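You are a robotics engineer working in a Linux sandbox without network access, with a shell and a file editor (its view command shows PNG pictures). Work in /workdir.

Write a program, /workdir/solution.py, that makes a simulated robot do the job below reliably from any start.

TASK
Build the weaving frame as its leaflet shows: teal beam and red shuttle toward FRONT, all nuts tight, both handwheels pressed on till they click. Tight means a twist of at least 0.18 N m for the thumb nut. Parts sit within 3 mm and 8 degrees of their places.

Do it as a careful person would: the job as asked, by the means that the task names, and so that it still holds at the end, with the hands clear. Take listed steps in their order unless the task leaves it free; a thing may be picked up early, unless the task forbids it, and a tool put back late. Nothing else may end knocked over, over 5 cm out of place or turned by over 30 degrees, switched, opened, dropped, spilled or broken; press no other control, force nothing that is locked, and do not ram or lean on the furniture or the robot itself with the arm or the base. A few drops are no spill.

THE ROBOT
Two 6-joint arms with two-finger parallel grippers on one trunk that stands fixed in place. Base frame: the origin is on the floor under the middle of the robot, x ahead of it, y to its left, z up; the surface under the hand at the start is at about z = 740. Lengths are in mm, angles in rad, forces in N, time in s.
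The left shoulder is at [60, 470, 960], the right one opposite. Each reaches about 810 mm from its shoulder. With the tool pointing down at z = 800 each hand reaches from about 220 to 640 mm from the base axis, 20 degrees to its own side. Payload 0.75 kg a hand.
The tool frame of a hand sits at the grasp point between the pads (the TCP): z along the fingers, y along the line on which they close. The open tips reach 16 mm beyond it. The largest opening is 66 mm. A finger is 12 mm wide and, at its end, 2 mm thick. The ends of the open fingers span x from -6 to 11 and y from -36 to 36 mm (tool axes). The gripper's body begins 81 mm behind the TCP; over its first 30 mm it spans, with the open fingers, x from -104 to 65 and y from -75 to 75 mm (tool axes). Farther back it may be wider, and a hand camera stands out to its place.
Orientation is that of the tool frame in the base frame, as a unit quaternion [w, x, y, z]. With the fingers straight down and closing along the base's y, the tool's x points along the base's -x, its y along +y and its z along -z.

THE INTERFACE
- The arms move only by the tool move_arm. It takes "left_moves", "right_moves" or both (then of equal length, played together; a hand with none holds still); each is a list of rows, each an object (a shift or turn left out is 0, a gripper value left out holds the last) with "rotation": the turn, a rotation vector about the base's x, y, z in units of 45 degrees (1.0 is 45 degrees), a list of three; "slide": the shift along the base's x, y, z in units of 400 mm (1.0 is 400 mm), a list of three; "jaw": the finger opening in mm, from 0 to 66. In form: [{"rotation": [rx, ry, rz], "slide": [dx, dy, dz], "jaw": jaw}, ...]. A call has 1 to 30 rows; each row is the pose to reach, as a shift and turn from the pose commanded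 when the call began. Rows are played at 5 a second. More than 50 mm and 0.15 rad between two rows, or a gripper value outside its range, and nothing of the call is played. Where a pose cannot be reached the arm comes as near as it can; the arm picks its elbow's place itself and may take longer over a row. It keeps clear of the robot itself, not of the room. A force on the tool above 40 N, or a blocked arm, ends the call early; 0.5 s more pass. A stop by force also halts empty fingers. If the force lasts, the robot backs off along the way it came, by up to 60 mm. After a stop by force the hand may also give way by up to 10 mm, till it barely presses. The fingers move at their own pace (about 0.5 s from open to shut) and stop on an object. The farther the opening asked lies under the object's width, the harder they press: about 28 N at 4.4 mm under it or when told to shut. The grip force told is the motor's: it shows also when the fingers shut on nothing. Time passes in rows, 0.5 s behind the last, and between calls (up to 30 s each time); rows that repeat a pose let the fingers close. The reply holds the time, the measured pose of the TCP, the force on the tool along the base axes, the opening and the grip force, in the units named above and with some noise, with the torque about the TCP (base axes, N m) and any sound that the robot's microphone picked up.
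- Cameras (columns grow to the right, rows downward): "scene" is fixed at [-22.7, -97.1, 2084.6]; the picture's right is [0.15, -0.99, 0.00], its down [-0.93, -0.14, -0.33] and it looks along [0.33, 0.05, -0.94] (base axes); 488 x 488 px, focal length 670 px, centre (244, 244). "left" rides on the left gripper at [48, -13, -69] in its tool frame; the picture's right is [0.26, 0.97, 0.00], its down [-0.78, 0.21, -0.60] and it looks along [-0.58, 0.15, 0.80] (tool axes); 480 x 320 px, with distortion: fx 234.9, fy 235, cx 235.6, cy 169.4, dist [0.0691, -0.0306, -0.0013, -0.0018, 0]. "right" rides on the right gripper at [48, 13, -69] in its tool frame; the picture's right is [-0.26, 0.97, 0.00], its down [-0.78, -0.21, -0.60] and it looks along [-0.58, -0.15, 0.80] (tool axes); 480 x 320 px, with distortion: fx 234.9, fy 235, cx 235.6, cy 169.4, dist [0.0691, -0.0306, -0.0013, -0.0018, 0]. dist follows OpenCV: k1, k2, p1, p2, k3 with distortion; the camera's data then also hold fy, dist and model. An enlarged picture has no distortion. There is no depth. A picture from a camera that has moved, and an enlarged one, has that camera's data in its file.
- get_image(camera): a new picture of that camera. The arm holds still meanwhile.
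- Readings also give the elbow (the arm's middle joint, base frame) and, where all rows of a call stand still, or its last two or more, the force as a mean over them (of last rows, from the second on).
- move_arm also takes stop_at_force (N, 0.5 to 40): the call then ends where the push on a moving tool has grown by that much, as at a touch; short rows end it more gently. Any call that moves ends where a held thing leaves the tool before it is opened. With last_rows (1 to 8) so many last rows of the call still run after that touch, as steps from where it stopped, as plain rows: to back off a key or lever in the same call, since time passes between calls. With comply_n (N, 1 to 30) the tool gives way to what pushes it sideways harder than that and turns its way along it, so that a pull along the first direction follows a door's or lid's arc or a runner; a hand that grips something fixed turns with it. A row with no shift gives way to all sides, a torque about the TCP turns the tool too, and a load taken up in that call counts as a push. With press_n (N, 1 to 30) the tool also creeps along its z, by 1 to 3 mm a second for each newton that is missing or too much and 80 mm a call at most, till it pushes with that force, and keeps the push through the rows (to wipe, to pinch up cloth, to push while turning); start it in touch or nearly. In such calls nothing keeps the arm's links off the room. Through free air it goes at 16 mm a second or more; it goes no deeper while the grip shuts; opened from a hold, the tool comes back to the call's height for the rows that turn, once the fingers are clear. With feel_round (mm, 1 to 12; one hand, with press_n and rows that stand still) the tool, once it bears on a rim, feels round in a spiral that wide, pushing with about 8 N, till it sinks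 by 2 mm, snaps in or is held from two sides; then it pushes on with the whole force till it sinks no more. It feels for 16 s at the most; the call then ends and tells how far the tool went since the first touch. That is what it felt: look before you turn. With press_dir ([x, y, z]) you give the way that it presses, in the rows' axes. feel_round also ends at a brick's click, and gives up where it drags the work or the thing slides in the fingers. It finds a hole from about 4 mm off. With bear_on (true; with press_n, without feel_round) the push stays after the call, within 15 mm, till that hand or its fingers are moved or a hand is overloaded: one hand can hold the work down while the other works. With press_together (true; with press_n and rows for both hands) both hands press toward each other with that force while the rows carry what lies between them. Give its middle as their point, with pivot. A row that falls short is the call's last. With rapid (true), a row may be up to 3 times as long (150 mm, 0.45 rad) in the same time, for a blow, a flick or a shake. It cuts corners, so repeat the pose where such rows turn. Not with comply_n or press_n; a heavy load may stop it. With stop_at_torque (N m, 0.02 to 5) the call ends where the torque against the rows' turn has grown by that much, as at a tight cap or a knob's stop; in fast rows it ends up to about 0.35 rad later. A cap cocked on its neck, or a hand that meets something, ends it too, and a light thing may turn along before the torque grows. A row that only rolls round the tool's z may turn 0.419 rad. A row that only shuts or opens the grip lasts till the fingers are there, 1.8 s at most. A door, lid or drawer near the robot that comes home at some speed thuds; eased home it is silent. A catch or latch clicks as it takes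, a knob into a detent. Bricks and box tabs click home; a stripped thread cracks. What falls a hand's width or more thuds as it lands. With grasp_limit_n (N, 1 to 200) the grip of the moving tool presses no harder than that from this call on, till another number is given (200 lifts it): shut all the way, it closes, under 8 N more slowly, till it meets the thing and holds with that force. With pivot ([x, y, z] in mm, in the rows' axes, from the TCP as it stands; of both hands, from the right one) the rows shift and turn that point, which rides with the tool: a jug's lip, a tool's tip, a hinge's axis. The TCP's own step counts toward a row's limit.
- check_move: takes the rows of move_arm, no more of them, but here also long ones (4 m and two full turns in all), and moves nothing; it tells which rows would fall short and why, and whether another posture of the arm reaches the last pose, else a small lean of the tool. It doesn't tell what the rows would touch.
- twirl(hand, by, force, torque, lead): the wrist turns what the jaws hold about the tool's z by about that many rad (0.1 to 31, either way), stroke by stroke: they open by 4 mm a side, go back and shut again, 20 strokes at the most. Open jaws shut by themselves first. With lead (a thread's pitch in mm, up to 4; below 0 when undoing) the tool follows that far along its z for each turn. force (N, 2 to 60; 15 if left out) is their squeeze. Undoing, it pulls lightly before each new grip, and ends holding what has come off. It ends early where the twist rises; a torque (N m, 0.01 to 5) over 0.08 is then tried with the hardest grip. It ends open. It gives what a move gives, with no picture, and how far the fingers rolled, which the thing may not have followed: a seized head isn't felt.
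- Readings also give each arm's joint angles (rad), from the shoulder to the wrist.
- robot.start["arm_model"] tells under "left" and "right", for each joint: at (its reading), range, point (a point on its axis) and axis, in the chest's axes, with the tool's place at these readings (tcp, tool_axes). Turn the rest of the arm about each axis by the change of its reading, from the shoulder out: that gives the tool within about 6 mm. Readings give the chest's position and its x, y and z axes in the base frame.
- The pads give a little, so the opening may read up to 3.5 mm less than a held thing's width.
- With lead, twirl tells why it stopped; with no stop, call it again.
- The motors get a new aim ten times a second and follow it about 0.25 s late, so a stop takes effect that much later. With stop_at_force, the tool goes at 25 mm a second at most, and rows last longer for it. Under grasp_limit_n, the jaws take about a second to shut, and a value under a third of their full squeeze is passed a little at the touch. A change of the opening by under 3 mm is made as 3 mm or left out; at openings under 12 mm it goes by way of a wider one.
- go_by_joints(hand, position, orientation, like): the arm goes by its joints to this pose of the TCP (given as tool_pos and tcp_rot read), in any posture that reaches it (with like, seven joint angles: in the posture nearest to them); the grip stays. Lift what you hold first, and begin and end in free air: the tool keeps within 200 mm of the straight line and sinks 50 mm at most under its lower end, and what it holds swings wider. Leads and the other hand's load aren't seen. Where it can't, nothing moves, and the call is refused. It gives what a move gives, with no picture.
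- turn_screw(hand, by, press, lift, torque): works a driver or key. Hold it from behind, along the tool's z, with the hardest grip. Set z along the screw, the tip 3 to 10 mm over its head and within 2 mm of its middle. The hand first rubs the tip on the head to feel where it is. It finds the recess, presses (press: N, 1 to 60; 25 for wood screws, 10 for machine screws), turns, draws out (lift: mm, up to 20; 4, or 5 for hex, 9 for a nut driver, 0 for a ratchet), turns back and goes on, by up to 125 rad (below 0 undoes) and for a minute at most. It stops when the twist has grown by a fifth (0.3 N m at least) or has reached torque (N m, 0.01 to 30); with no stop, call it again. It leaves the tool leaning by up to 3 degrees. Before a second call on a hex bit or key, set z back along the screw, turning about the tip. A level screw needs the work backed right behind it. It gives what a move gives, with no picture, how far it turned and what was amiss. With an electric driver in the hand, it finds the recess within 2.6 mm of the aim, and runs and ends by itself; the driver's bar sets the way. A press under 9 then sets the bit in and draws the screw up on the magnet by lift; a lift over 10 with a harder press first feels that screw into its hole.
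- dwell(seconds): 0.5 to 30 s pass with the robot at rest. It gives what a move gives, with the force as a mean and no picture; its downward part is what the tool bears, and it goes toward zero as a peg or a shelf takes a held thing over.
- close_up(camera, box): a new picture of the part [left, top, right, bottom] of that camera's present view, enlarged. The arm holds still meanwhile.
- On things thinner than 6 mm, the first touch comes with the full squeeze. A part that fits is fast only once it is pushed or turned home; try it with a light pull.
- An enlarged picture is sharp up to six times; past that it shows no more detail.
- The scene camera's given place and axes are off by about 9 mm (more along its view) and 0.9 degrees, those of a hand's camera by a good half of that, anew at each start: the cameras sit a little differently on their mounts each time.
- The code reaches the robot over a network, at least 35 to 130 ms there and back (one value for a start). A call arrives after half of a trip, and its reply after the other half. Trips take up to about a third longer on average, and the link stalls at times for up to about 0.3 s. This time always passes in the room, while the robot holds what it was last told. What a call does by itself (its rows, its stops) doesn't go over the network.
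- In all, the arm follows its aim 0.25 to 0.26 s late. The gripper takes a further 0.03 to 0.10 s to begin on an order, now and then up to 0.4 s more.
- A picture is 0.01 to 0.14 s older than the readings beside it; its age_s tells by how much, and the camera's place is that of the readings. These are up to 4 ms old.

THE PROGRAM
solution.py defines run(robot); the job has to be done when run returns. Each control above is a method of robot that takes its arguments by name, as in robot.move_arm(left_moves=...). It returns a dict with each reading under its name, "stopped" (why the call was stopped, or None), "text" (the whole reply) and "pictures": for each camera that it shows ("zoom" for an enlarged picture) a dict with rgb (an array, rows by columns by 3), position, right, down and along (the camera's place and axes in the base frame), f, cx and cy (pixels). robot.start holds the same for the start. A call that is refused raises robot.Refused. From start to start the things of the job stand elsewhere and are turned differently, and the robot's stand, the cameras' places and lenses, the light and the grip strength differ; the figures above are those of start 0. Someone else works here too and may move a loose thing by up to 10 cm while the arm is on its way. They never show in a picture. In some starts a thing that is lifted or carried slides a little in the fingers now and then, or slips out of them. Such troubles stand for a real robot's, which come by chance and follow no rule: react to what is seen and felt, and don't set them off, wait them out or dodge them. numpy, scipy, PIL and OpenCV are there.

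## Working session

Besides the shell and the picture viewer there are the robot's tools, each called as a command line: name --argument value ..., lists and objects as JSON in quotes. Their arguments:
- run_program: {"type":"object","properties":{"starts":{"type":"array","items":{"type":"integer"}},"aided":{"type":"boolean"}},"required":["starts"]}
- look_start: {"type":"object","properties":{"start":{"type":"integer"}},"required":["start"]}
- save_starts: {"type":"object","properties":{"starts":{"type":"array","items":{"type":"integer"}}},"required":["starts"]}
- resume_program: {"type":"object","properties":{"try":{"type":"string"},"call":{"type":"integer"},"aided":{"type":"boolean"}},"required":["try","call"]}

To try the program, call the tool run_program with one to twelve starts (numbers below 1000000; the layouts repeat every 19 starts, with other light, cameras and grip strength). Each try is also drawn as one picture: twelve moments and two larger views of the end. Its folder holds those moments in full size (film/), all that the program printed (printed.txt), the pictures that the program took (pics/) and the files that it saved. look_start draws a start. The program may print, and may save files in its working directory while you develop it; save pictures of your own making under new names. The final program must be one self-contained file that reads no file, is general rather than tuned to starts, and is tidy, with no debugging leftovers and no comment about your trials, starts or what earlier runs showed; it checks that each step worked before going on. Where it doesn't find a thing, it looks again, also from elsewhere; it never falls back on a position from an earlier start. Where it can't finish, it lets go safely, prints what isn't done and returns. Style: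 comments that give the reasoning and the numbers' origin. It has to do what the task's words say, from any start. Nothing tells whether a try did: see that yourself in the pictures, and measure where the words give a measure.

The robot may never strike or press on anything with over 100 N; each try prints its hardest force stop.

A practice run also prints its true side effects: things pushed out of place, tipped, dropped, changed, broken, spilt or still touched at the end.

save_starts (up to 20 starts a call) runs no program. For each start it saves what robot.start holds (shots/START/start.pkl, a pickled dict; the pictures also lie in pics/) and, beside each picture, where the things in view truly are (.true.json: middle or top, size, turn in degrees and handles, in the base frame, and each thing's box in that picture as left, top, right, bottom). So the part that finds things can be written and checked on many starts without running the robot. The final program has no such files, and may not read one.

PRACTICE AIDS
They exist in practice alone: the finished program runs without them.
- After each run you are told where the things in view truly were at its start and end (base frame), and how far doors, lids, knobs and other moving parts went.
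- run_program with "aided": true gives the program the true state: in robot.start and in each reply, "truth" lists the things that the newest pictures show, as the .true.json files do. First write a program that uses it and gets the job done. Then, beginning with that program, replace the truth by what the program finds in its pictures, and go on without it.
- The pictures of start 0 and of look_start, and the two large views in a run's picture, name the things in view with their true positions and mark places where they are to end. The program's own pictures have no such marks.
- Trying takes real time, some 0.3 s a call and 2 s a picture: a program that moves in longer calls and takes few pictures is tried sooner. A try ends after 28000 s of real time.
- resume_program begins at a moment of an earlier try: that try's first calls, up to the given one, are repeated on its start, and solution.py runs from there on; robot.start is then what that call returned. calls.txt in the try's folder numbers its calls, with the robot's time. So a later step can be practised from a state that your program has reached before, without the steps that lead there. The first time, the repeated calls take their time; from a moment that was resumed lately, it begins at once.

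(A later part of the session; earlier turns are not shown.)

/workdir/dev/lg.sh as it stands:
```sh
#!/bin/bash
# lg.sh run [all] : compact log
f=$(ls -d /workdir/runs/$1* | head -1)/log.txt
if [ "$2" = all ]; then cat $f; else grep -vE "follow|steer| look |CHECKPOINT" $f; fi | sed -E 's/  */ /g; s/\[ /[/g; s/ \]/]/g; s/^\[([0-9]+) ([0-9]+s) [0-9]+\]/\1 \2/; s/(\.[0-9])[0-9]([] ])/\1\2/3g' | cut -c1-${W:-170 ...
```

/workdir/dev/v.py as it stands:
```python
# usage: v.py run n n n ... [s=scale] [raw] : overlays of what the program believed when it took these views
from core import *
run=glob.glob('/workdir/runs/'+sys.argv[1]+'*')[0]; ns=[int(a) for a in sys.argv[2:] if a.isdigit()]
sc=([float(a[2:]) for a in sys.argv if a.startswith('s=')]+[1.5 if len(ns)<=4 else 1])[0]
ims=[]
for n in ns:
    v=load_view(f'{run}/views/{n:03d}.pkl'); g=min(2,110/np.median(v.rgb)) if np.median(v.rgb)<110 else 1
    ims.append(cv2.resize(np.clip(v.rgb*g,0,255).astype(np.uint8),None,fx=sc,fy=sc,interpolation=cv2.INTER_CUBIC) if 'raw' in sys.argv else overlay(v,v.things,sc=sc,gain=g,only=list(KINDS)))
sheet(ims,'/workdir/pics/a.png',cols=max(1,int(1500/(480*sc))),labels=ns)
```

```bash
cd /workdir; W=200 dev/lg.sh 043 | head -120
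```

```text
774 0s MOVE wheel right 3.46 to [66. -89.] lean [0. 0.26 -0.9]
777 1168s measure wheel 1 tries 4 0.69 [0.61 0.8 1.5 54.4 1.9 15.6]
777 1168s odd 0.0
781 1173s reached [-0.86 0.24 -0.5]
782 1174s gripped 37.7 39.8
784 1176s measure wheel 1 tries 1 0.79 [-0.13 -0.5 -1.0 -48.4 9.9 -10.2]
789 1189s holding [-6.93 9.45 25.6]
791 1190s measure wheel 1 tries 0 0.91 [0.13 0.1 0.1 11.4 -3.8 -2.8]
791 1190s measure base 13 tries 0 0.35 [0.15 -0.8 0.0 0.0 -0.0 -1.4]
794 1194s touched [0.54 -2.47 -1.2] [-3. -6.7 6.8]
795 1198s shoved 12 [] [-7.04 -16.17 4.5] [-0.1 0.2 0.1] [0.7 -1.2 -0.8 -26.8 17.4 1.4]
796 1202s >> None heard: snap
796 1202s shoved 18 ['snap'] [-8.86 -22.77 5.8] [-0.3 0.3 0.1] [1.8 4.0 -2.3 -8.3 18.7 -8.7]
797 1205s pushed ['snap'] [0.73 3.48 0.2] [-5.0 -9.1 -7.7]
804 1212s measure base 14 tries 0 0.53 [1.09 -0.2 0.2 -0.1 0.3 -0.6]
804 1212s measure wheel 1 tries 0 0.85 [-0.32 -1.1 0.1 11.2 -2.0 6.]
804 1212s SEATED? wheel True 1.59 [-0.32 -1.1 0.1 11.2 -2.4 6.]
804 1212s MOVE wheel right 4.06 to [-66. -89.] lean [0. 0.26 -0.9]
807 1219s measure wheel 1 tries 4 0.68 [0.36 0.5 0.2 63.7 -0.3 17.5]
807 1219s odd 86.36
811 1224s reached [-0.27 -0.16 -0.7]
812 1225s gripped 37.7 39.8
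814 1226s measure wheel 1 tries 2 0.79 [-0.08 0.2 -0.2 -62.8 -5.5 -0.1]
819 1238s holding [-4.54 10.16 25.3]
821 1239s measure wheel 1 tries 2 0.76 [0.4 -0.53 1.0 -33.9 45.2 25.1]
821 1239s measure base 14 tries 0 0.65 [-0.33 1.2 -0.0 0.3 -0.1 4.4]
830 1249s touched [0.42 -12.62 -2.0] [-3.0 -8.5 3.6]
831 1253s >> 'stopped in row 12 (right hand): it sank and bears again, or is held from two sides; the commanded pose is now the measured one' the right tool went since the first touch: [1.0, 5.9, 0.5]
831 1253s felt [0.01 -7.05 -1.7] [-0.8 -0.3 0.6]
832 1256s >> None heard: snap
832 1256s shoved 12 ['snap'] [-3.24 -15.99 3.2] [-0.3 0.2 0.1] [0.0 -1.4 -1.2 -27.6 14.1 15.0]
833 1260s pushed ['snap'] [-0.22 -2.01 1.1] [-3.2 -8.5 -2.0]
839 1266s measure base 15 tries 0 0.69 [0.06 -1.0 -0.0 0.0 -0.1 -0.9]
839 1266s measure wheel 1 tries 1 0.73 [-0.47 -1.0 -0.8 13.5 -3.9 -11.9]
839 1266s SEATED? wheel True 1.92 [-0.47 -1.0 -0.8 13.7 -2.9 -11.9]
839 1266s MOVE heddle right 2.22 to [0. 0.] lean [0. -0.26 -0.9]
842 1273s measure heddle 1 tries 7 0.63 [-1.62 -0.9 0.1 -1.8 31.0 -0.1]
842 1273s odd 0.0
845 1277s reached [-0.74 0.44 0.0]
846 1278s gripped 6.8 8
848 1279s measure heddle 1 tries 2 0.72 [-0.61 4.3 -0.7 -27.4 7.3 0.9]
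850 1284s measure heddle 1 tries 0 0.78 [0.16 1.4 -0.1 20.8 -0.4 0.0]
850 1284s measure base 15 tries 0 0.83 [1.03 -0.4 -0.0 0.0 0.3 -1.3]
850 1284s peck 0 height 56.99 False [1.23 -0.3 -56.9 -11.4 5.7 -5.8]
866 1298s lowered 31.1 of 24 owed 11.31 [-0.47 -1.5 -31.1 7.1 1.8 -2.3] [0.3 1.4 6.]
867 1298s measure heddle 1 tries 0 0.79 [-0.56 -0.4 -0.1 -5.3 8.3 -3.4]
867 1298s measure base 15 tries 0 0.77 [0.22 -0.3 -0.0 0.1 0.2 -4.9]
867 1298s peck 1 height 30.24 True [-0.07 -1.9 -30.2 14.4 -7.6 -2.9]
885 1314s lowered 30.84 of 24 owed 11.37 [-0.5 0.1 -30.8 6.5 -13.6 -2.0] [-3.1 -4.4 5.6]
886 1314s measure heddle 1 tries 0 0.77 [0.06 -0.0 -0.0 -0.8 -0.9 -0.2]
886 1314s measure base 15 tries 0 0.8 [-0.29 0.36 0.1 0.1 0.2 3.6]
886 1314s peck 2 height 30.64 False [-0.32 1.3 -30.6 10.3 -14.6 0.8]
901 1327s lowered 26.34 of 24 owed 11.09 [0.8 -0.4 -26.3 7.5 -10.2 -3.7] [-1.8 -0.2 5.7]
902 1327s measure heddle 1 tries 1 0.73 [-0.3 -0.51 0.0 -7.1 4.2 -4.0]
902 1327s measure base 15 tries 0 0.79 [0.05 -0.1 -0.0 0.0 0.1 -0.6]
902 1327s peck 3 height 26.39 False [-0.01 -0.7 -26.3 15.9 -14.0 -1.1]
909 1333s lowered 24.45 of 24 owed 4.1 [-1.08 -2.1 -24.4 5.6 -11.4 1.5] [0.7 1.9 3.8]
913 1337s lowered 21.13 of 0 owed 4.41 [-0.2 -0.9 -21.1 6.1 15.7 -2.2] [4.5 11.1 8.0]
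914 1337s measure heddle 1 tries 3 0.7 [-0.25 -0.55 0.4 -8.2 2.2 -6.9]
914 1337s measure base 15 tries 0 0.25 [1.13 -2.1 0. 0.1 -0.0 -1.5]
914 1337s peck 4 height 21.63 False [0.05 -1.2 -21.6 15.0 13.7 0.7]
915 1338s lowered 22.72 of 24 owed 0.0 [3.21 7.5 -22.7 44.4 6.8 -3.7] [3.1 7.2 3.4]
916 1339s lowered 14.56 of 0 owed 0.0 [0.71 -5.1 -14.5 -17.7 6.6 -4.8] [0.6 3.4 15.1]
917 1339s measure heddle 1 tries 7 0.61 [-4.7 -25.45 2.0 -372.2 64.6 8.9]
917 1339s measure base 15 tries 0 0.76 [-0.08 0.0 -0.0 0.0 0.2 2.0]
917 1339s peck 5 height 16.61 True [4.98 20.9 -16.6 355.9 -57.6 -11.2]
919 1344s lowered 23.92 of 24 owed 0 [0.16 6.8 -23.9 6.2 -19.6 -0.4] [-0.4 0.3 4.4]
920 1346s lowered 15.87 of 0 owed 0.0 [-2.95 -4.1 -15.8 -18.8 8.1 4.6] [-3.9 -6.6 14.9]
921 1346s measure heddle 1 tries 3 0.69 [-5.48 -21.4 -1. -313.6 64.0 -25.7]
921 1346s measure base 15 tries 0 0.73 [-0.05 -0.0 -0.0 0.0 -0.0 3.2]
921 1346s peck 6 height 15.12 True [1.55 17.4 -15.1 296.2 -55.3 32.2]
924 1351s lowered 29.95 of 24 owed 1.37 [-1.5 1.7 -29.9 -10.1 -4.6 4.7] [-2.8 -6.9 7.3]
925 1351s measure heddle 1 tries 0 0.78 [-2.28 -6.4 -0.9 -89.0 27.4 12.9]
925 1351s measure base 15 tries 0 0.53 [-0.26 0.0 -0.1 -0.1 -0.2 -0.0]
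925 1351s peck 7 height 29.01 True [1.11 8.3 -29.0 80.1 -32.5 -3.0]
943 1368s lowered 25.64 of 24 owed 8.76 [0.3 -0.7 -25.6 5.6 0.5 -0.4] [-0.8 0.1 7.3]
944 1369s lowered 25.66 of 0 owed 0.0 [-4.29 -7.4 -25.6 -43.4 9.5 5.3] [-3.4 -5.4 15.5]
945 1369s measure heddle 1 tries 2 0.71 [-1.27 -4.9 -0.2 -68.4 17.1 -6.9]
945 1369s measure base 15 tries 0 0.52 [-0.46 0.1 -0.0 -0.0 -0.0 -1.2]
945 1369s peck 8 height 25.74 True [-4.51 -4.0 -25.7 24.1 -7.9 12.2]
951 1376s lowered 25.95 of 24 owed 4.93 [-0.5 -0.9 -25.9 -18.1 13.1 -3.4] [-0.4 0.1 8.8]
952 1377s lowered 25.7 of 0 owed 0.0 [-6.84 -11.26 -25.7 -50.9 21.4 1.2] [-4.8 -6.1 14.4]
953 1377s measure heddle 1 tries 0 0.78 [-1.6 -5.38 -0.6 -74.7 18.1 6.8]
953 1377s measure base 15 tries 0 0.53 [0.27 -0.1 -0.0 -0.1 -0.0 1.5]
953 1377s peck 9 height 25.41 True [-5.67 -7.3 -25.4 23.7 2.8 -5.1]
955 1380s lowered 23.46 of 24 owed 0 [2.8 3.26 -23.4 5.1 8.5 0.0] [-0.1 0.9 4.9]
956 1382s lowered 14.55 of 0 owed 0.0 [0.28 -8.5 -14.5 -20.2 14.8 -14.1] [-0.5 4.0 7.6]
956 1382s TROUBLE the heddle does not go in
965 1399s measure base 15 tries 0 0.95 [0.25 0.3 0.0 -0.2 -0.1 -5.1]
965 1399s PLAN [(-40, -21, -11)] [] 9.01
967 1405s measure base 15 tries 0 0.82 [-0.31 -0.7 -0.1 0.0 -0.4 1.6]
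972 1411s reached [-1.16 0.01 0.6]
973 1412s drag 0 [2.69 -8.86 4.6] [-0.7 3.4 2.6] -0.1 19.4
974 1413s drag 0 [2.51 -9. -8.92] [-5.0 14.2 8.6] 0.1 19.7
975 1414s drag 0 [1.91 -8.61 -12.4] [-8.3 24.4 11.9] 0.2 20.1
976 1415s dragged [-6.83 28.39 4.5]
979 1419s measure base 15 tries 0 0.83 [-2.53 -2.4 0.1 0. 0.4 -17.1]
981 1422s measure base 15 tries 0 0.91 [0.72 0.4 0.1 -0.0 0.2 -1.6]
981 1422s measured [-8.65 26.4 -14.21]
981 1422s PLAN [(-41, -13, -5)] [] 9.01
983 1425s measure base 15 tries 0 0.81 [-0.61 -0.3 -0.0 0.0 -0.1 0.9]
988 1430s reached [0.11 -0.16 1.3]
989 1431s drag 0 [-0.93 -9.43 42.3] [-0.0 -0.4 4.2] 0.0 19.4
990 1432s drag 0 [-0.87 -9.36 21.3] [-2.5 9.9 5.4] -0.3 19.4
991 1433s drag 0 [-1.25 -8.93 -12.9] [-4.6 19.2 9.6] -0.2 20.1
992 1434s drag 1 [3.53 -6.43 30.0] [-4.3 13.1 2.0] 0.1 19.4
993 1435s drag 2 [2.6 -9.32 57.34] [-5.1 14.0 3.6] 0.0 19.4
994 1436s drag 3 [3.76 0.58 24.0] [-5.8 11.6 0.4] -0.1 19.4
995 1437s drag 3 [3.65 0.84 10.6] [-5.1 9.4 2.0] -0.3 19.4
996 1438s drag 3 [3.66 1.03 8.4] [-8.0 11.8 2.3] -0.2 19.4
997 1439s drag 3 [3.46 1.12 5.6] [-9.2 13.3 3.6] -0.2 19.4
998 1440s drag 3 [2.28 2.29 1.7] [-9.7 9.9 -2.0] -0.3 19.4
999 1442s drag 3 [0.96 2.37 2.8] [-7.9 7.4 -0.7] -0.2 19.4
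1000 1443s dragged [-1.31 -2.44 -2.8]
1003 1446s measure base 15 tries 0 0.88 [-4.15 -2.4 0.0 -0.0 0.0 -26.2]
1005 1449s measure base 15 tries 0 0.9 [0.52 0.3 0.09 0.0 0.0 2.5]
1005 1449s measured [-4.93 -4.55 -26.5]
1005 1449s MOVE heddle right 2.88 to [0. 0.] lean [0. -0.82 -0.5]
1005 1449s TROUBLE as it lies in the hand, the heddle cannot be set down as planned
1009 1453s measure base 15 tries 0 0.92 [0.08 0.1 0.0 0.0 0.1 0.2]
```

```bash
cd /workdir/dev; grep -E "look" ../runs/043*/log.txt | cut -c1-60 | sed -n 9,22p; python v.py 043 11 13 15 16 s=1.6
```

```text
[842 1273s 230] #9 look right True [-0.4  0.4 -0.1 -0.2 -0.6
[848 1279s 239] #10 look right True [-0.3  0.2 -0.5 -1.1  0.
[850 1284s 244] #11 look right True [ 0.3  0.6  0.4 -1.3  2.
[867 1298s 273] #12 look right True [0.6 1.  0.4 3.3 0.  0.1
[886 1314s 294] #13 look right True [ 0.4  0.3 -0.2 -0.9  3.
[902 1327s 326] #14 look right True [ 0.1  0.4  0.  -0.4  3.
[914 1337s 351] #15 look right True [ 0.2  0.6 -0.1 -0.3  2.
[917 1339s 359] #16 look right True [-0.2  0.5  0.1 -1.   2.
[921 1346s 373] #17 look right True [-0.2  0.4  0.  -2.1  2.
[925 1351s 385] #18 look right True [-0.3  0.2 -0.1 -3.2 -0.
[945 1369s 417] #19 look right True [-0.4  0.1 -0.2 -1.4 -0.
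[953 1377s 438] #20 look right True [-0.2  0.1  0.1 -0.8  0.
[965 1399s 472] #21 look left True [-0.2  0.3  0.2  0.7  1. 
[967 1405s 478] #22 look left True [ 0.4  0.3  0.3 -0.7  1.1
```

View /workdir/pics/a.png

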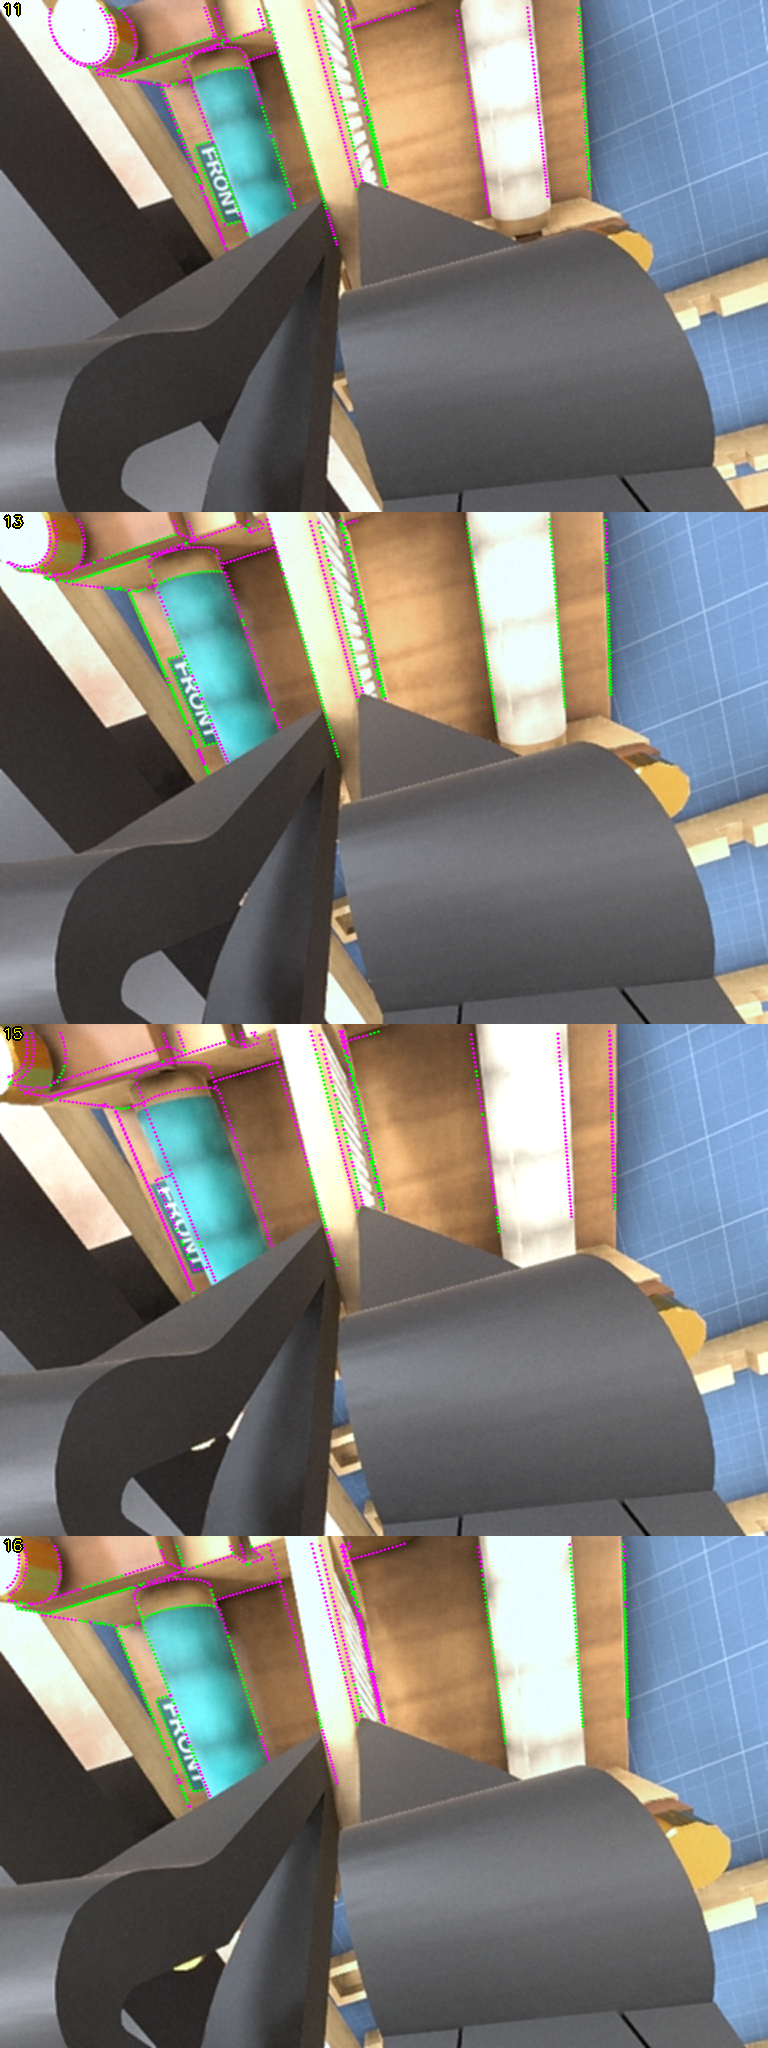

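```bash
cd /workdir; sed -n 1,400p src/d_edges.py
```

```text
# ======================================================================================
# Measuring in pictures: the edges that the shapes predict are looked for across
# themselves, and poses are shifted until both agree. Poses are in the mat's frame.
# ======================================================================================

UNKNOWN = -1
LOG_FLOOR = 12.0  # keeps the grain of dark pixels out of their logarithm


def chroma(rgb):
    """Two colour coordinates that shading leaves nearly unchanged."""
    v = np.log(rgb + LOG_FLOOR)
    return v @ np.array([[1, -1.5], [0, 3], [-1, -1.5]], v.dtype)


CHROMAS = chroma(PALETTE)
# How far a material's chroma may stray; the last entry is for an unknown background.
TONE_SPREAD = np.array([{"hole": 0.5, "mirror": 0.5, "brass": 0.25, "red": 0.35, "teal": 0.3,
                         "label": 0.25}.get(m, 0.16) for m in MATERIALS] + [9.0])
BRIGHTNESS = np.log(PALETTE.mean(1) + LOG_FLOOR)
TELLTALES = [MATERIALS.index(m) for m in ("hole", "label", "tongue")]


def bluish(rgb):
    """The mat is the only blue thing about."""
    v = cv2.GaussianBlur(rgb, (0, 0), 0.8) + 4
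    return (v[..., 2] > 1.12 * v[..., 0]) & (v[..., 2] > 1.04 * v[..., 1]) & (v[..., 2] > 30)


class View:
    """An undistorted picture, the camera's pose, and what rode with the robot then."""

    def __init__(self, picture, T, tint=None):
        raw = picture["rgb"].astype(np.float32)
        self.f, self.T = picture["f"], T
        self.centre = np.array([picture["cx"], picture["cy"]]) - 0.5
        self.size = np.array(raw.shape[1::-1])
        self.blue = bluish(raw)
        self.tint = np.ones(3) if tint is None else tint
        if self.blue.mean() > 0.04:
            gain = PALETTE[0] / np.median(raw[self.blue], 0)
            self.tint = gain / gain.mean()
        self.rgb = raw * self.tint.astype(np.float32)
        self.riders = []  # the hands and their loads at that moment, as (thing, pose)

    def project(self, points):
        c = (points - self.T[:3, 3]) @ self.T[:3, :3]
        return c[..., :2] / np.maximum(c[..., 2:], 1.0) * self.f + self.centre

    def depth(self, points):
        return (points - self.T[:3, 3]) @ self.T[:3, 2]

    def rays(self, pixels):
        """Rays whose length counts depth along the camera's axis."""
        return np.c_[(pixels - self.centre) / self.f, np.ones(len(pixels))] @ self.T[:3, :3].T

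    def holds(self, pixels, margin):
        return ((pixels >= margin) & (pixels <= self.size - 1 - margin)).all(-1)

    def colours(self, pixels, image=None):
        grid = pixels.reshape(len(pixels), -1, 2).astype(np.float32)
        image = self.rgb if image is None else image
        values = cv2.remap(image, grid, None, cv2.INTER_LINEAR, None, cv2.BORDER_REPLICATE)
        return values.reshape(pixels.shape[:-1] + image.shape[2:])

    def stage(self, things):
        """All that this picture may show, as (thing, pose) pairs."""
        taken = [thing for thing, _ in self.riders]
        return self.riders + [(t, t.T) for t in things if t.holder is None and t not in taken]


def cast(stage, origin, rays):
    """What each ray meets first: depth, place in the stage, material and surface normal."""
    depth = np.full(len(rays), 1e5)
    which, material = np.full((2, len(rays)), UNKNOWN)
    normal = np.zeros((len(rays), 3))
    ways = unit(rays)

    def meets(towards, radius, subset):
        far = np.linalg.norm(towards)
        return far <= radius or ways[subset] @ towards > np.sqrt(far ** 2 - radius ** 2)

    everyone = np.arange(len(rays))
    for k, (thing, T) in enumerate(stage):
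        shape = thing.shape
        near = everyone[meets(carry(T, shape.middle) - origin, shape.radius, everyone)].ravel()
        if not len(near):
            continue
        start = (origin - T[:3, 3]) @ T[:3, :3]
        for solid, centre, radius in zip(shape.solids, carry(T, shape.centres), shape.radii):
            chosen = near[meets(centre - origin, radius, near)].ravel()
            if not len(chosen):
                continue
            slope = rays[chosen] @ (T[:3, :3] @ solid.normals.T)
            slope[slope == 0] = 1e-12
            cross = (solid.offsets - solid.normals @ start) / slope
            entries = np.where(slope < 0, cross, -1e9)
            entry = entries.max(1)
            leave = np.where(slope > 0, cross, 1e9).min(1)
            hit = (entry > 1) & (entry < leave) & (entry < depth[chosen])
            rows = chosen[hit]
            depth[rows], which[rows], material[rows] = entry[hit], k, solid.material
            normal[rows] = solid.normals[entries[hit].argmax(1)] @ T[:3, :3].T
    return depth, which, material, normal


def outline(view, shape, T, spacing):
    """Points on the creases and silhouettes that face the camera, with the direction
    across each in the picture, and the edge that each lies on."""
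    sight = (view.T[:3, 3] - T[:3, 3]) @ T[:3, :3] - shape.ends.mean(1)
    facing = (np.einsum("eki,ei->ek", shape.sides, sight) > 0).sum(1)
    edges = np.flatnonzero((facing == 1) | ((facing == 2) & ~shape.round))
    ends = carry(T, shape.ends[edges])
    ahead = view.depth(ends).min(1) > 5
    edges, ends = edges[ahead], ends[ahead]
    along = np.diff(view.project(ends), axis=1)[:, 0]
    # Marks are spread evenly over all edges in a row, so that short facets get their share.
    bounds = np.r_[0, np.cumsum(np.minimum(np.linalg.norm(along, axis=1), 600))]
    marks = np.arange(spacing / 2, bounds[-1], spacing)
    k = np.searchsorted(bounds, marks) - 1
    share = ((marks - bounds[k]) / (bounds[k + 1] - bounds[k]))[:, None]
    points = ends[k, 0] * (1 - share) + ends[k, 1] * share
    return points, unit(along[k])[:, ::-1] * (1, -1), edges[k]


class Marks:
    """Points on lines of known shape, each with the places across its line where the
    picture shows such a line (found, in px) and how much they look like it (likeness)."""

    STEP = 0.5  # px between the samples of a profile

    def _peaks(self, signal, span):
        """Keeps the signal's maxima that lie within the span, to a fraction of a step."""
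        places = (np.arange(signal.shape[1]) - signal.shape[1] // 2) * self.STEP
        before, after = np.roll(signal, 1, 1), np.roll(signal, -1, 1)
        peak = (signal >= before) & (signal > after) & (np.abs(places) < span[:, None])
        peak[:, [0, -1]] = False
        bend = np.minimum(before - 2 * signal + after, -1e-6)
        self.found = places + np.clip((before - after) / bend / 2, -0.5, 0.5) * self.STEP
        self.likeness = self.likeness * peak

    def pull(self):
        """Pixels that each point moves across its edge per mm of shift in the room."""
        view = self.view
        lean = ((view.project(self.points) - view.centre) * self.across).sum(1) / view.f
        return (np.c_[self.across, -lean] * self.scale[:, None]) @ view.T[:3, :3].T

    def jacobian(self, pivot):
        pull = self.pull()
        return np.c_[pull, np.cross(self.points - pivot, pull)]

    def nearest(self, predicted, blur):
        """For each point the best edge near its predicted offset: offset and weight."""
        weight = self.likeness / (1 + ((self.found - predicted[:, None]) / blur) ** 2) ** 2
        best = weight.argmax(1)[:, None]
        return (np.take_along_axis(v, best, 1)[:, 0] for v in (self.found, weight))


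class Edges(Marks):
    """The visible edge points of one thing in one view, and how well each place across
    them looks like the expected edge."""

    def __init__(self, view, stage, thing, reach, spacing=4.0):
        own = [t for t, _ in stage].index(thing)
        self.view, self.T = view, stage[own][1]
        points, across, edge = outline(view, thing.shape, self.T, spacing)
        pixels = view.project(points)
        inside = view.holds(pixels, 4)
        points, across, pixels, edge = (v[inside] for v in (points, across, pixels, edge))
        depth, n = view.depth(points), len(points)
        # One ray tells whether the edge is hidden, and one to either side what it divides.
        rays = view.rays(np.r_[pixels - 1.5 * across, pixels + 1.5 * across, pixels])
        met, which, material, normal = cast(stage, view.T[:3, 3], rays)
        spots, normal = (rays * met[:, None]).reshape(3, n, 3), normal.reshape(3, n, 3)[:2]
        hidden = met[2 * n:] < depth - 0.6
        met, which, material = (v.reshape(3, n)[:2] for v in (met, which, material))
        crowded = ((which != own) & (met < depth - 3 - 8 * depth / view.f)).any(0)
        bent = (normal[0] * normal[1]).sum(1) < 0.7
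        stepped = np.abs(((spots[1] - spots[0]) * normal).sum(2)).min(0) > 1.5
        keep = (~hidden & ~crowded & (which == own).any(0)
                & ((material[0] != material[1]) | bent | stepped))
        self.points, self.across, self.edge = points[keep], across[keep], edge[keep]
        self.material, self.up = material[:, keep], normal[:, keep, 2]
        self.count = len(self.points)
        if self.count:
            self.scale = view.f / depth[keep]  # px per mm
            self._profile(pixels[keep], reach)

    def _profile(self, pixels, reach):
        """reach: how far to look, in mm."""
        span = np.clip(reach * self.scale, 2.5, 24)
        half = int(span.max() / self.STEP) + 1
        line = np.arange(-half - 5, half + 6) * self.STEP
        middle = pixels[:, None] + self.across[:, None] * line[None, :, None]
        along = (self.across[:, ::-1] * (1, -1))[:, None]
        rgb = sum(self.view.colours(middle + along * s) for s in (-1, 0, 1)) / 3
        slope = np.linalg.norm(rgb[:, 7:-3] - rgb[:, 3:-7], axis=2)
        level = (rgb[:, 7:-3] + rgb[:, 3:-7]).mean(2) / 2
        strength = slope / (level + 30)
        tone = chroma(rgb)
        change = np.linalg.norm(np.diff(CHROMAS[self.material], axis=0)[0], axis=1)
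        misfit = 0
        for material, found in zip(self.material, (tone[:, :-10], tone[:, 10:])):
            # Sheen and deep shade make a colour paler.
            pure = CHROMAS[material][:, None]
            share = np.clip((found * pure).sum(2) / (pure ** 2).sum(2), 0.6, 1.1)
            off = np.linalg.norm(found - share[..., None] * pure, axis=2)
            misfit = misfit + (off / (TONE_SPREAD[material] + 0.12 * change)[:, None]) ** 2
        # Light falls from above, so an upward face is brighter than an upright one.
        bright = BRIGHTNESS[self.material] + 0.5 * np.clip(self.up, 0, 1)
        rise = np.where((self.material == UNKNOWN).any(0), 0, bright[1] - bright[0])
        found_rise = np.log((rgb[:, 9:-1].mean(2) + LOG_FLOOR) / (rgb[:, 1:-9].mean(2) + LOG_FLOOR))
        wrong_way = np.maximum(-found_rise * np.sign(rise)[:, None], 0)
        misfit = misfit + (wrong_way * np.abs(rise)[:, None] / 0.06) ** 2
        self.likeness = strength ** 2 / (strength ** 2 + 0.15 ** 2) / (1 + misfit / 4) ** 2
        self._peaks(slope, span)
        # Edges between like surfaces often fail to show, and count less.
        self.expect = np.clip(change / 0.6 + np.abs(rise), 0.15, 1.0)
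        self.expect[(self.material == MATERIALS.index("mirror")).any(0)] *= 0.6


def settle(rows, prior_step, prior_doubt, reach, step=None):
    """The step that brings marks onto what the pictures show, and its covariance.
    rows: (marks, jacobian) pairs. Far edges are let go as the estimate firms up."""
    prior = np.linalg.inv(prior_doubt)
    step = np.zeros(len(prior)) if step is None else step
    for share in (0.5, 0.35, 0.25, 0.15, 0.1):
        information, push = prior.copy(), prior @ prior_step
        for marks, slopes in rows:
            blur = np.maximum(share * reach * marks.scale, 0.6)
            found, weight = marks.nearest(slopes @ step, blur[:, None])
            # Neighbouring points share their errors, so each counts as 0.7 px and 0.3 mm.
            weight = weight * marks.expect / (0.7 ** 2 + (0.3 * marks.scale) ** 2)
            information += (slopes.T * weight) @ slopes
            push += slopes.T @ (weight * found)
        step = np.linalg.solve(information, push)
    return step, np.linalg.inv(information)


def agreement(rows, step):
    """About the share of the expected edges that the pictures show; less where only few
    are expected. Holes, the label and a cap's tongue tell which way round a part lies, and
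    count extra."""
    seen, expected = np.zeros((2, 1 + len(TELLTALES)))
    for marks, slopes in rows:
        _, weight = marks.nearest(slopes @ step, np.maximum(0.6 * marks.scale, 1.3)[:, None])
        counts = marks.expect * np.array([np.ones(marks.count)] + [
            (marks.material == material).any(0) for material in TELLTALES])
        seen += counts @ np.minimum(weight / 0.4, 1)
        expected += counts.sum(1)
    extra = (seen[1:] - expected[1:] / 2) / (expected[1:] + 3)
    return seen[0] / (expected[0] + 5) + 0.25 * extra.sum()


def sweep(rows, steps, blur):
    """Tries all these steps and returns the one that lays most marks on likely edges."""
    score = np.zeros(len(steps))
    for marks, slopes in rows:
        some = np.arange(0, marks.count, 1 + marks.count // 150)
        width = max(blur * np.median(marks.scale) / marks.STEP, 1.5)
        spread = cv2.dilate(marks.likeness[some].astype(np.float32), np.ones((1, int(width) | 1)))
        spread = np.pad(cv2.GaussianBlur(spread, (4 * int(width) + 1, 1), width / 2), ((0, 0), (1, 1)))
        places = np.rint(slopes[some] @ steps.T / marks.STEP).astype(int) + spread.shape[1] // 2
        hits = np.take_along_axis(spread, np.clip(places, 0, spread.shape[1] - 1), 1)
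        score += marks.expect[some] @ hits * marks.count / len(some)
    return steps[score.argmax()]


def fit(group, views, things, spread, reaches, poses=None, search=None):
    """Shifts and turns a group of things, as one, onto their edges in the views.

    spread: the covariance of the first thing's pose beforehand. search: steps to try out
    first. Returns the new poses, their covariance and the agreement."""
    poses = [thing.world for thing in group] if poses is None else poses
    start = poses[0]
    others = [[(t, T) for t, T in view.stage(things) if t not in group] for view in views]
    for round_, reach in enumerate(reaches):
        rows = []
        for view, rest in zip(views, others):
            stage = rest + list(zip(group, poses))
            for thing in group:
                edges = Edges(view, stage, thing, reach, 3.0 if reach < 3 else 5.0)
                if edges.count:
                    rows.append((edges, edges.jacobian(poses[0][:3, 3])))
        step = None
        if search is not None and round_ == 0:
            step, reach = sweep(rows, search, 1.5), 3.0
        step, doubt = settle(rows, gap(poses[0], start), spread, reach, step)
        motion = nudge(poses[0], step) @ inverse(poses[0])
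        poses = [motion @ T for T in poses]
    return poses, doubt, agreement(rows, step)
```

```bash
cd /workdir; sed -n 1,60p src/c_kinematics.py; grep -n "measure(\|measure_load(\|measure_frame(" src/*.py | cut -c1-130
```

```text
# ======================================================================================
# The arms' geometry, from robot.start["arm_model"] and the cameras' data.
# ======================================================================================

SHOULDER = np.array([60.0, 470.0, 960.0])  # the left one; the right is its mirror image
UPPER_ARM, FOREARM, HAND = np.array([60.0, 0.0, 300.0]), 300.0, 199.8
LOWEST = np.array([-3.054, -1.815, 0.035, -3.054, -1.83, -3.054])
HIGHEST = np.array([3.054, 1.2217, 3.107, 3.054, 2.2, 3.054])
CAMERA_AT = np.array([47.8, -13.0, -69.3])  # left camera in its tool frame
CAMERA_AXES = np.array([[0.2563, 0.9666, 0], [-0.7753, 0.2055, -0.5972], [-0.5772, 0.153, 0.8021]])


def hinge(axis, angles):
    """Turns about the y (1) or z (2) axis, one matrix for each angle."""
    a, b = (axis + 1) % 3, (axis + 2) % 3
    T = np.tile(np.eye(4), np.shape(angles) + (1, 1))
    T[..., a, a] = T[..., b, b] = np.cos(angles)
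    T[..., b, a], T[..., a, b] = np.sin(angles), -np.sin(angles)
    return T


def links(side, q):
    """Shoulder, elbow, wrist and tool poses in the robot's frame; side is 1 for left."""
    shoulder = pose(SHOULDER * (1, side, 1)) @ hinge(2, -side * q[..., 0]) @ hinge(1, q[..., 1])
    elbow = shoulder @ pose(UPPER_ARM) @ hinge(1, q[..., 2])
    wrist = elbow @ shift(z=FOREARM) @ hinge(2, -side * q[..., 3]) @ hinge(1, q[..., 4])
    return shoulder, elbow, wrist, wrist @ hinge(2, -side * q[..., 5]) @ shift(z=HAND)


def joints_for(side, T):
    """Joint angles, elbow up, for tool poses in the robot's frame. A pose that is too far
    away gives a straight arm."""
    w = T[..., :3, 3] - T[..., :3, 2] * HAND - SHOULDER * (1, side, 1)
    heading, out = np.arctan2(w[..., 1], w[..., 0]), np.hypot(w[..., 0], w[..., 1])
    upper, crank = np.linalg.norm(UPPER_ARM), np.arctan2(UPPER_ARM[0], UPPER_ARM[2])
    cosine = ((w ** 2).sum(-1) - upper ** 2 - FOREARM ** 2) / (2 * upper * FOREARM)
    bend = np.arccos(np.clip(cosine, -1, 1))
    lift = (np.arctan2(out, w[..., 2]) - crank
            - np.arctan2(FOREARM * np.sin(bend), upper + FOREARM * np.cos(bend)))
    M = hinge(1, -lift - bend - crank) @ hinge(2, -heading) @ T
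    return np.stack([-side * heading, lift, bend + crank,
                     -side * np.arctan2(M[..., 1, 2], M[..., 0, 2]),
                     np.arccos(np.clip(M[..., 2, 2], -1, 1)),
                     -side * np.arctan2(M[..., 2, 1], -M[..., 2, 0])], -1)


def nominal_mount(side):
    axes = CAMERA_AXES * (1, side, 1) * np.array([[side], [1], [1]])
    return pose(CAMERA_AT * (1, side, 1), Rotation.from_matrix(axes.T).as_matrix())


class Calibration:
    """Where an arm's tool truly is, in the mat's frame, for given joint readings.

    Unknown are a zero error for each joint, the sag of three joints under the arm's
    weight, the robot's place by the mat and the camera's seat on the gripper. They are
    fitted anew to all camera poses that have been measured on the mat's grid."""

    SPREAD = np.r_[[0.04] * 6, [0.01] * 3, 30, 30, 4, 0.004, 0.004, 0.04, [0.4] * 3, [0.004] * 3]
src/k_handling.py:71:    def measure(self, group, view, spread, tries=12, stray=2.0, enough=ENOUGH):
src/k_handling.py:93:    def measure_load(self, arm, view, tries=12, stray=2.0):
src/k_handling.py:101:        if not self.measure([part], view, spread, tries, stray):
src/k_handling.py:106:    def measure_frame(self, view):
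src/k_handling.py:108:        return self.measure(self.frame, view, doubt_of(0.7, 0.15, 0.04, 0.3), 0, enough=0.4)
src/k_handling.py:114:            if view is not None and self.measure(self.frame, view, doubt_of(2, 0.15, 0.04, 1), 40, 4):
src/k_handling.py:147:        if not self.measure([part], view, doubt_at_rest(part)):
src/k_handling.py:164:            self.measure_load(arm, arm.look())
src/k_handling.py:214:        self.measure_load(arm, view)
src/k_handling.py:221:        if not self.measure([part], arm.look(), doubt_at_rest(part, 2.5)):
src/k_handling.py:235:            self.measure_load(arm, view)
src/k_handling.py:237:            if not self.measure_frame(view) and peck == 0:
src/k_handling.py:240:                self.measure_load(arm, arm.look())
src/k_handling.py:267:            self.measure_frame(view)
src/k_handling.py:269:            shows = self.measure([part], view, doubt_at_rest(part, 1.2) + doubt_of(0, 1.3, 0, 0))
src/l_fastening.py:73:            self.measure_frame(arm.look())
src/l_fastening.py:101:        self.measure_frame(view)
src/l_fastening.py:102:        shows = self.measure([nut], view, doubt_of(1, 1.5, 0.3, 0.3), 4)
src/l_fastening.py:180:            self.measure_load(arm, view)
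src/l_fastening.py:181:            self.measure_frame(view)
src/m_dragging.py:255:        if not self.measure_frame(arm.look()):
src/m_dragging.py:288:        self.measure(self.frame, arm.look(), doubt_of(2, 0.15, 0.04, 2))
src/n_job.py:124:        if view is not None and self.measure(self.frame, view, doubt_of(2, 0.15, 0.04, 1), 40, 4):
src/n_job.py:145:            if view is not None and self.measure([part], view, doubt_at_rest(part), 6):
src/n_job.py:148:            if close is None or not self.measure([part], close, doubt_of(2, 2, 4, 4), 30, 3):
src/n_job.py:180:        self.measure_load(arm, arm.look(), 80, 5)
src/n_job.py:187:                self.measure_frame(view)
```

```bash
cd /workdir; cat src/f_room.py
```

```text
# ======================================================================================
# Keeping clear: a height map of all that stands about, and points that outline a hand.
# ======================================================================================

def skin(solid, spacing):
    """Points all over a convex solid's edges and on lines between its corners."""
    corners = solid.corners
    pairs = solid.ends if len(corners) > 12 else itertools.combinations(corners, 2)
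    points = np.concatenate([np.linspace(a, b, 2 + int(np.linalg.norm(b - a) / spacing))
                             for a, b in pairs])
    points = points[(points @ solid.normals.T - solid.offsets).max(1) > -0.5]
    _, first = np.unique(np.rint(points / (0.6 * spacing)), axis=0, return_index=True)
    return np.r_[corners, points[first]] if len(corners) <= 12 else points[first]


def skin_of(solids, spacing):
    return np.concatenate([skin(solid, spacing) for solid in solids])


# The gripper behind the fingers: rail and motor, an idle camera on a bracket, the camera in
# use (13 mm to either side) and the wrist, in the tool frame.
BODY = Shape([box(both(32), both(75), (-112, -81), "finger"),
              box(both(32), both(40), (-205, -112), "finger"),
              box((-116, -32), both(24), (-145, -95), "finger"),
              box((32, 67), both(32), (-95, -66), "finger")])
BODY_SKIN = skin_of(BODY.solids, 16)
FINGER_SKIN = np.r_[skin(Solid(FINGER, "finger"), 5), skin(Solid(KNUCKLE, "finger"), 10),
                    skin(box(both(20), (4, 30), (-81, -56), "finger"), 14)]
SKINS = {name: skin_of([s for s in shape.solids if s.material != MATERIALS.index("hole")], 8)
         for name, shape in SHAPES.items() if name not in ("mat", "table")}


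def finger_points(*openings):
    return np.concatenate([(FINGER_SKIN + (0, opening / 2, 0)) * (1, side, 1)
                           for opening in openings for side in (-1, 1)])


CUPBOARD = (-60.0, -470.0)  # the near corner of its tall part, with 30 mm to spare


class Heights:
    """The highest point of anything over each 1.5 mm cell, spread by a few margins."""

    CELL, LOW, SIZE = 1.5, np.array([-330.0, -540.0]), (500, 800)
    MARGINS = (0.8, 2.0, 3.5, 6.0, 12.0)

    def __init__(self, stand, placed):
        """stand: the robot's pose. placed: (shape, pose) pairs."""
        x, y = np.meshgrid(*[low + np.arange(n) * self.CELL
                             for low, n in zip(self.LOW, self.SIZE)], indexing="ij")
        # The leaflet leans back from 30 mm behind the mat; a cloth lies off its left end.
        self.top = np.where(np.abs(y) < 235, np.clip(1.35 * (x - 205), TABLE_Z, 260), TABLE_Z)
        self.top = np.maximum(self.top, np.clip(y - 430, TABLE_Z, 45)).astype(np.float32)
        # A cupboard stands by the table's right end, and the arms' plate before its front.
        self.top[y < CUPBOARD[1]] = 60
        ahead = (x - stand[0, 3]) * stand[0, 0] + (y - stand[1, 3]) * stand[1, 0]
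        self.top[(y < CUPBOARD[1]) & (x > CUPBOARD[0]) & (ahead > 335)] = 2000
        self.top[ahead < 182] = 82
        for shape, T in placed:
            for solid in shape.solids:
                self._add(carry(T, solid.corners))
        self.spread = {}

    def _add(self, corners):
        cells = (corners[:, 1::-1] - self.LOW[::-1]) / self.CELL
        low = np.maximum(np.floor(cells.min(0)).astype(int) - 1, 0)
        high = np.maximum(np.ceil(cells.max(0)).astype(int) + 2, 0)
        patch = self.top[low[1]:high[1], low[0]:high[0]]
        if patch.size:
            mask = np.zeros(patch.shape, np.uint8)
            hull = cv2.convexHull(np.rint((cells - low) * 16).astype(np.int32))
            cv2.fillConvexPoly(mask, hull, 1, cv2.LINE_8, 4)
            np.maximum(patch, corners[:, 2].max(), out=patch, where=mask > 0)

    def ceiling(self, margin):
        if margin not in self.spread:
            size = 2 * int(margin / self.CELL) + 1
            disc = cv2.getStructuringElement(cv2.MORPH_ELLIPSE, (size, size))
            self.spread[margin] = cv2.dilate(self.top, disc) + margin / 2
        return self.spread[margin]

    def under(self, points, margin):
        cells = np.rint((points[..., :2] - self.LOW) / self.CELL).astype(int)
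        return self.ceiling(margin)[cells[..., 0].clip(0, self.SIZE[0] - 1),
                                    cells[..., 1].clip(0, self.SIZE[1] - 1)]

    def clear(self, poses, points, margin):
        """Whether the points, riding with each of these poses, stay that far off."""
        clear = np.ones(len(poses), bool)
        # Every fifth point weeds out most poses at a fifth of the cost.
        for some in (points[::5], points):
            T = poses[clear]
            moved = some @ T[:, :3, :3].swapaxes(1, 2) + T[:, None, :3, 3]
            clear[clear] = (moved[..., 2] >= self.under(moved, margin)).all(1)
        return clear

    def room(self, poses, points):
        """The widest margin that the points keep at each pose; 0 where they would touch."""
        room, alive = np.zeros(len(poses)), np.arange(len(poses))
        for margin in self.MARGINS:
            alive = alive[self.clear(poses[alive], points, margin)]
            room[alive] = margin
        return room
```

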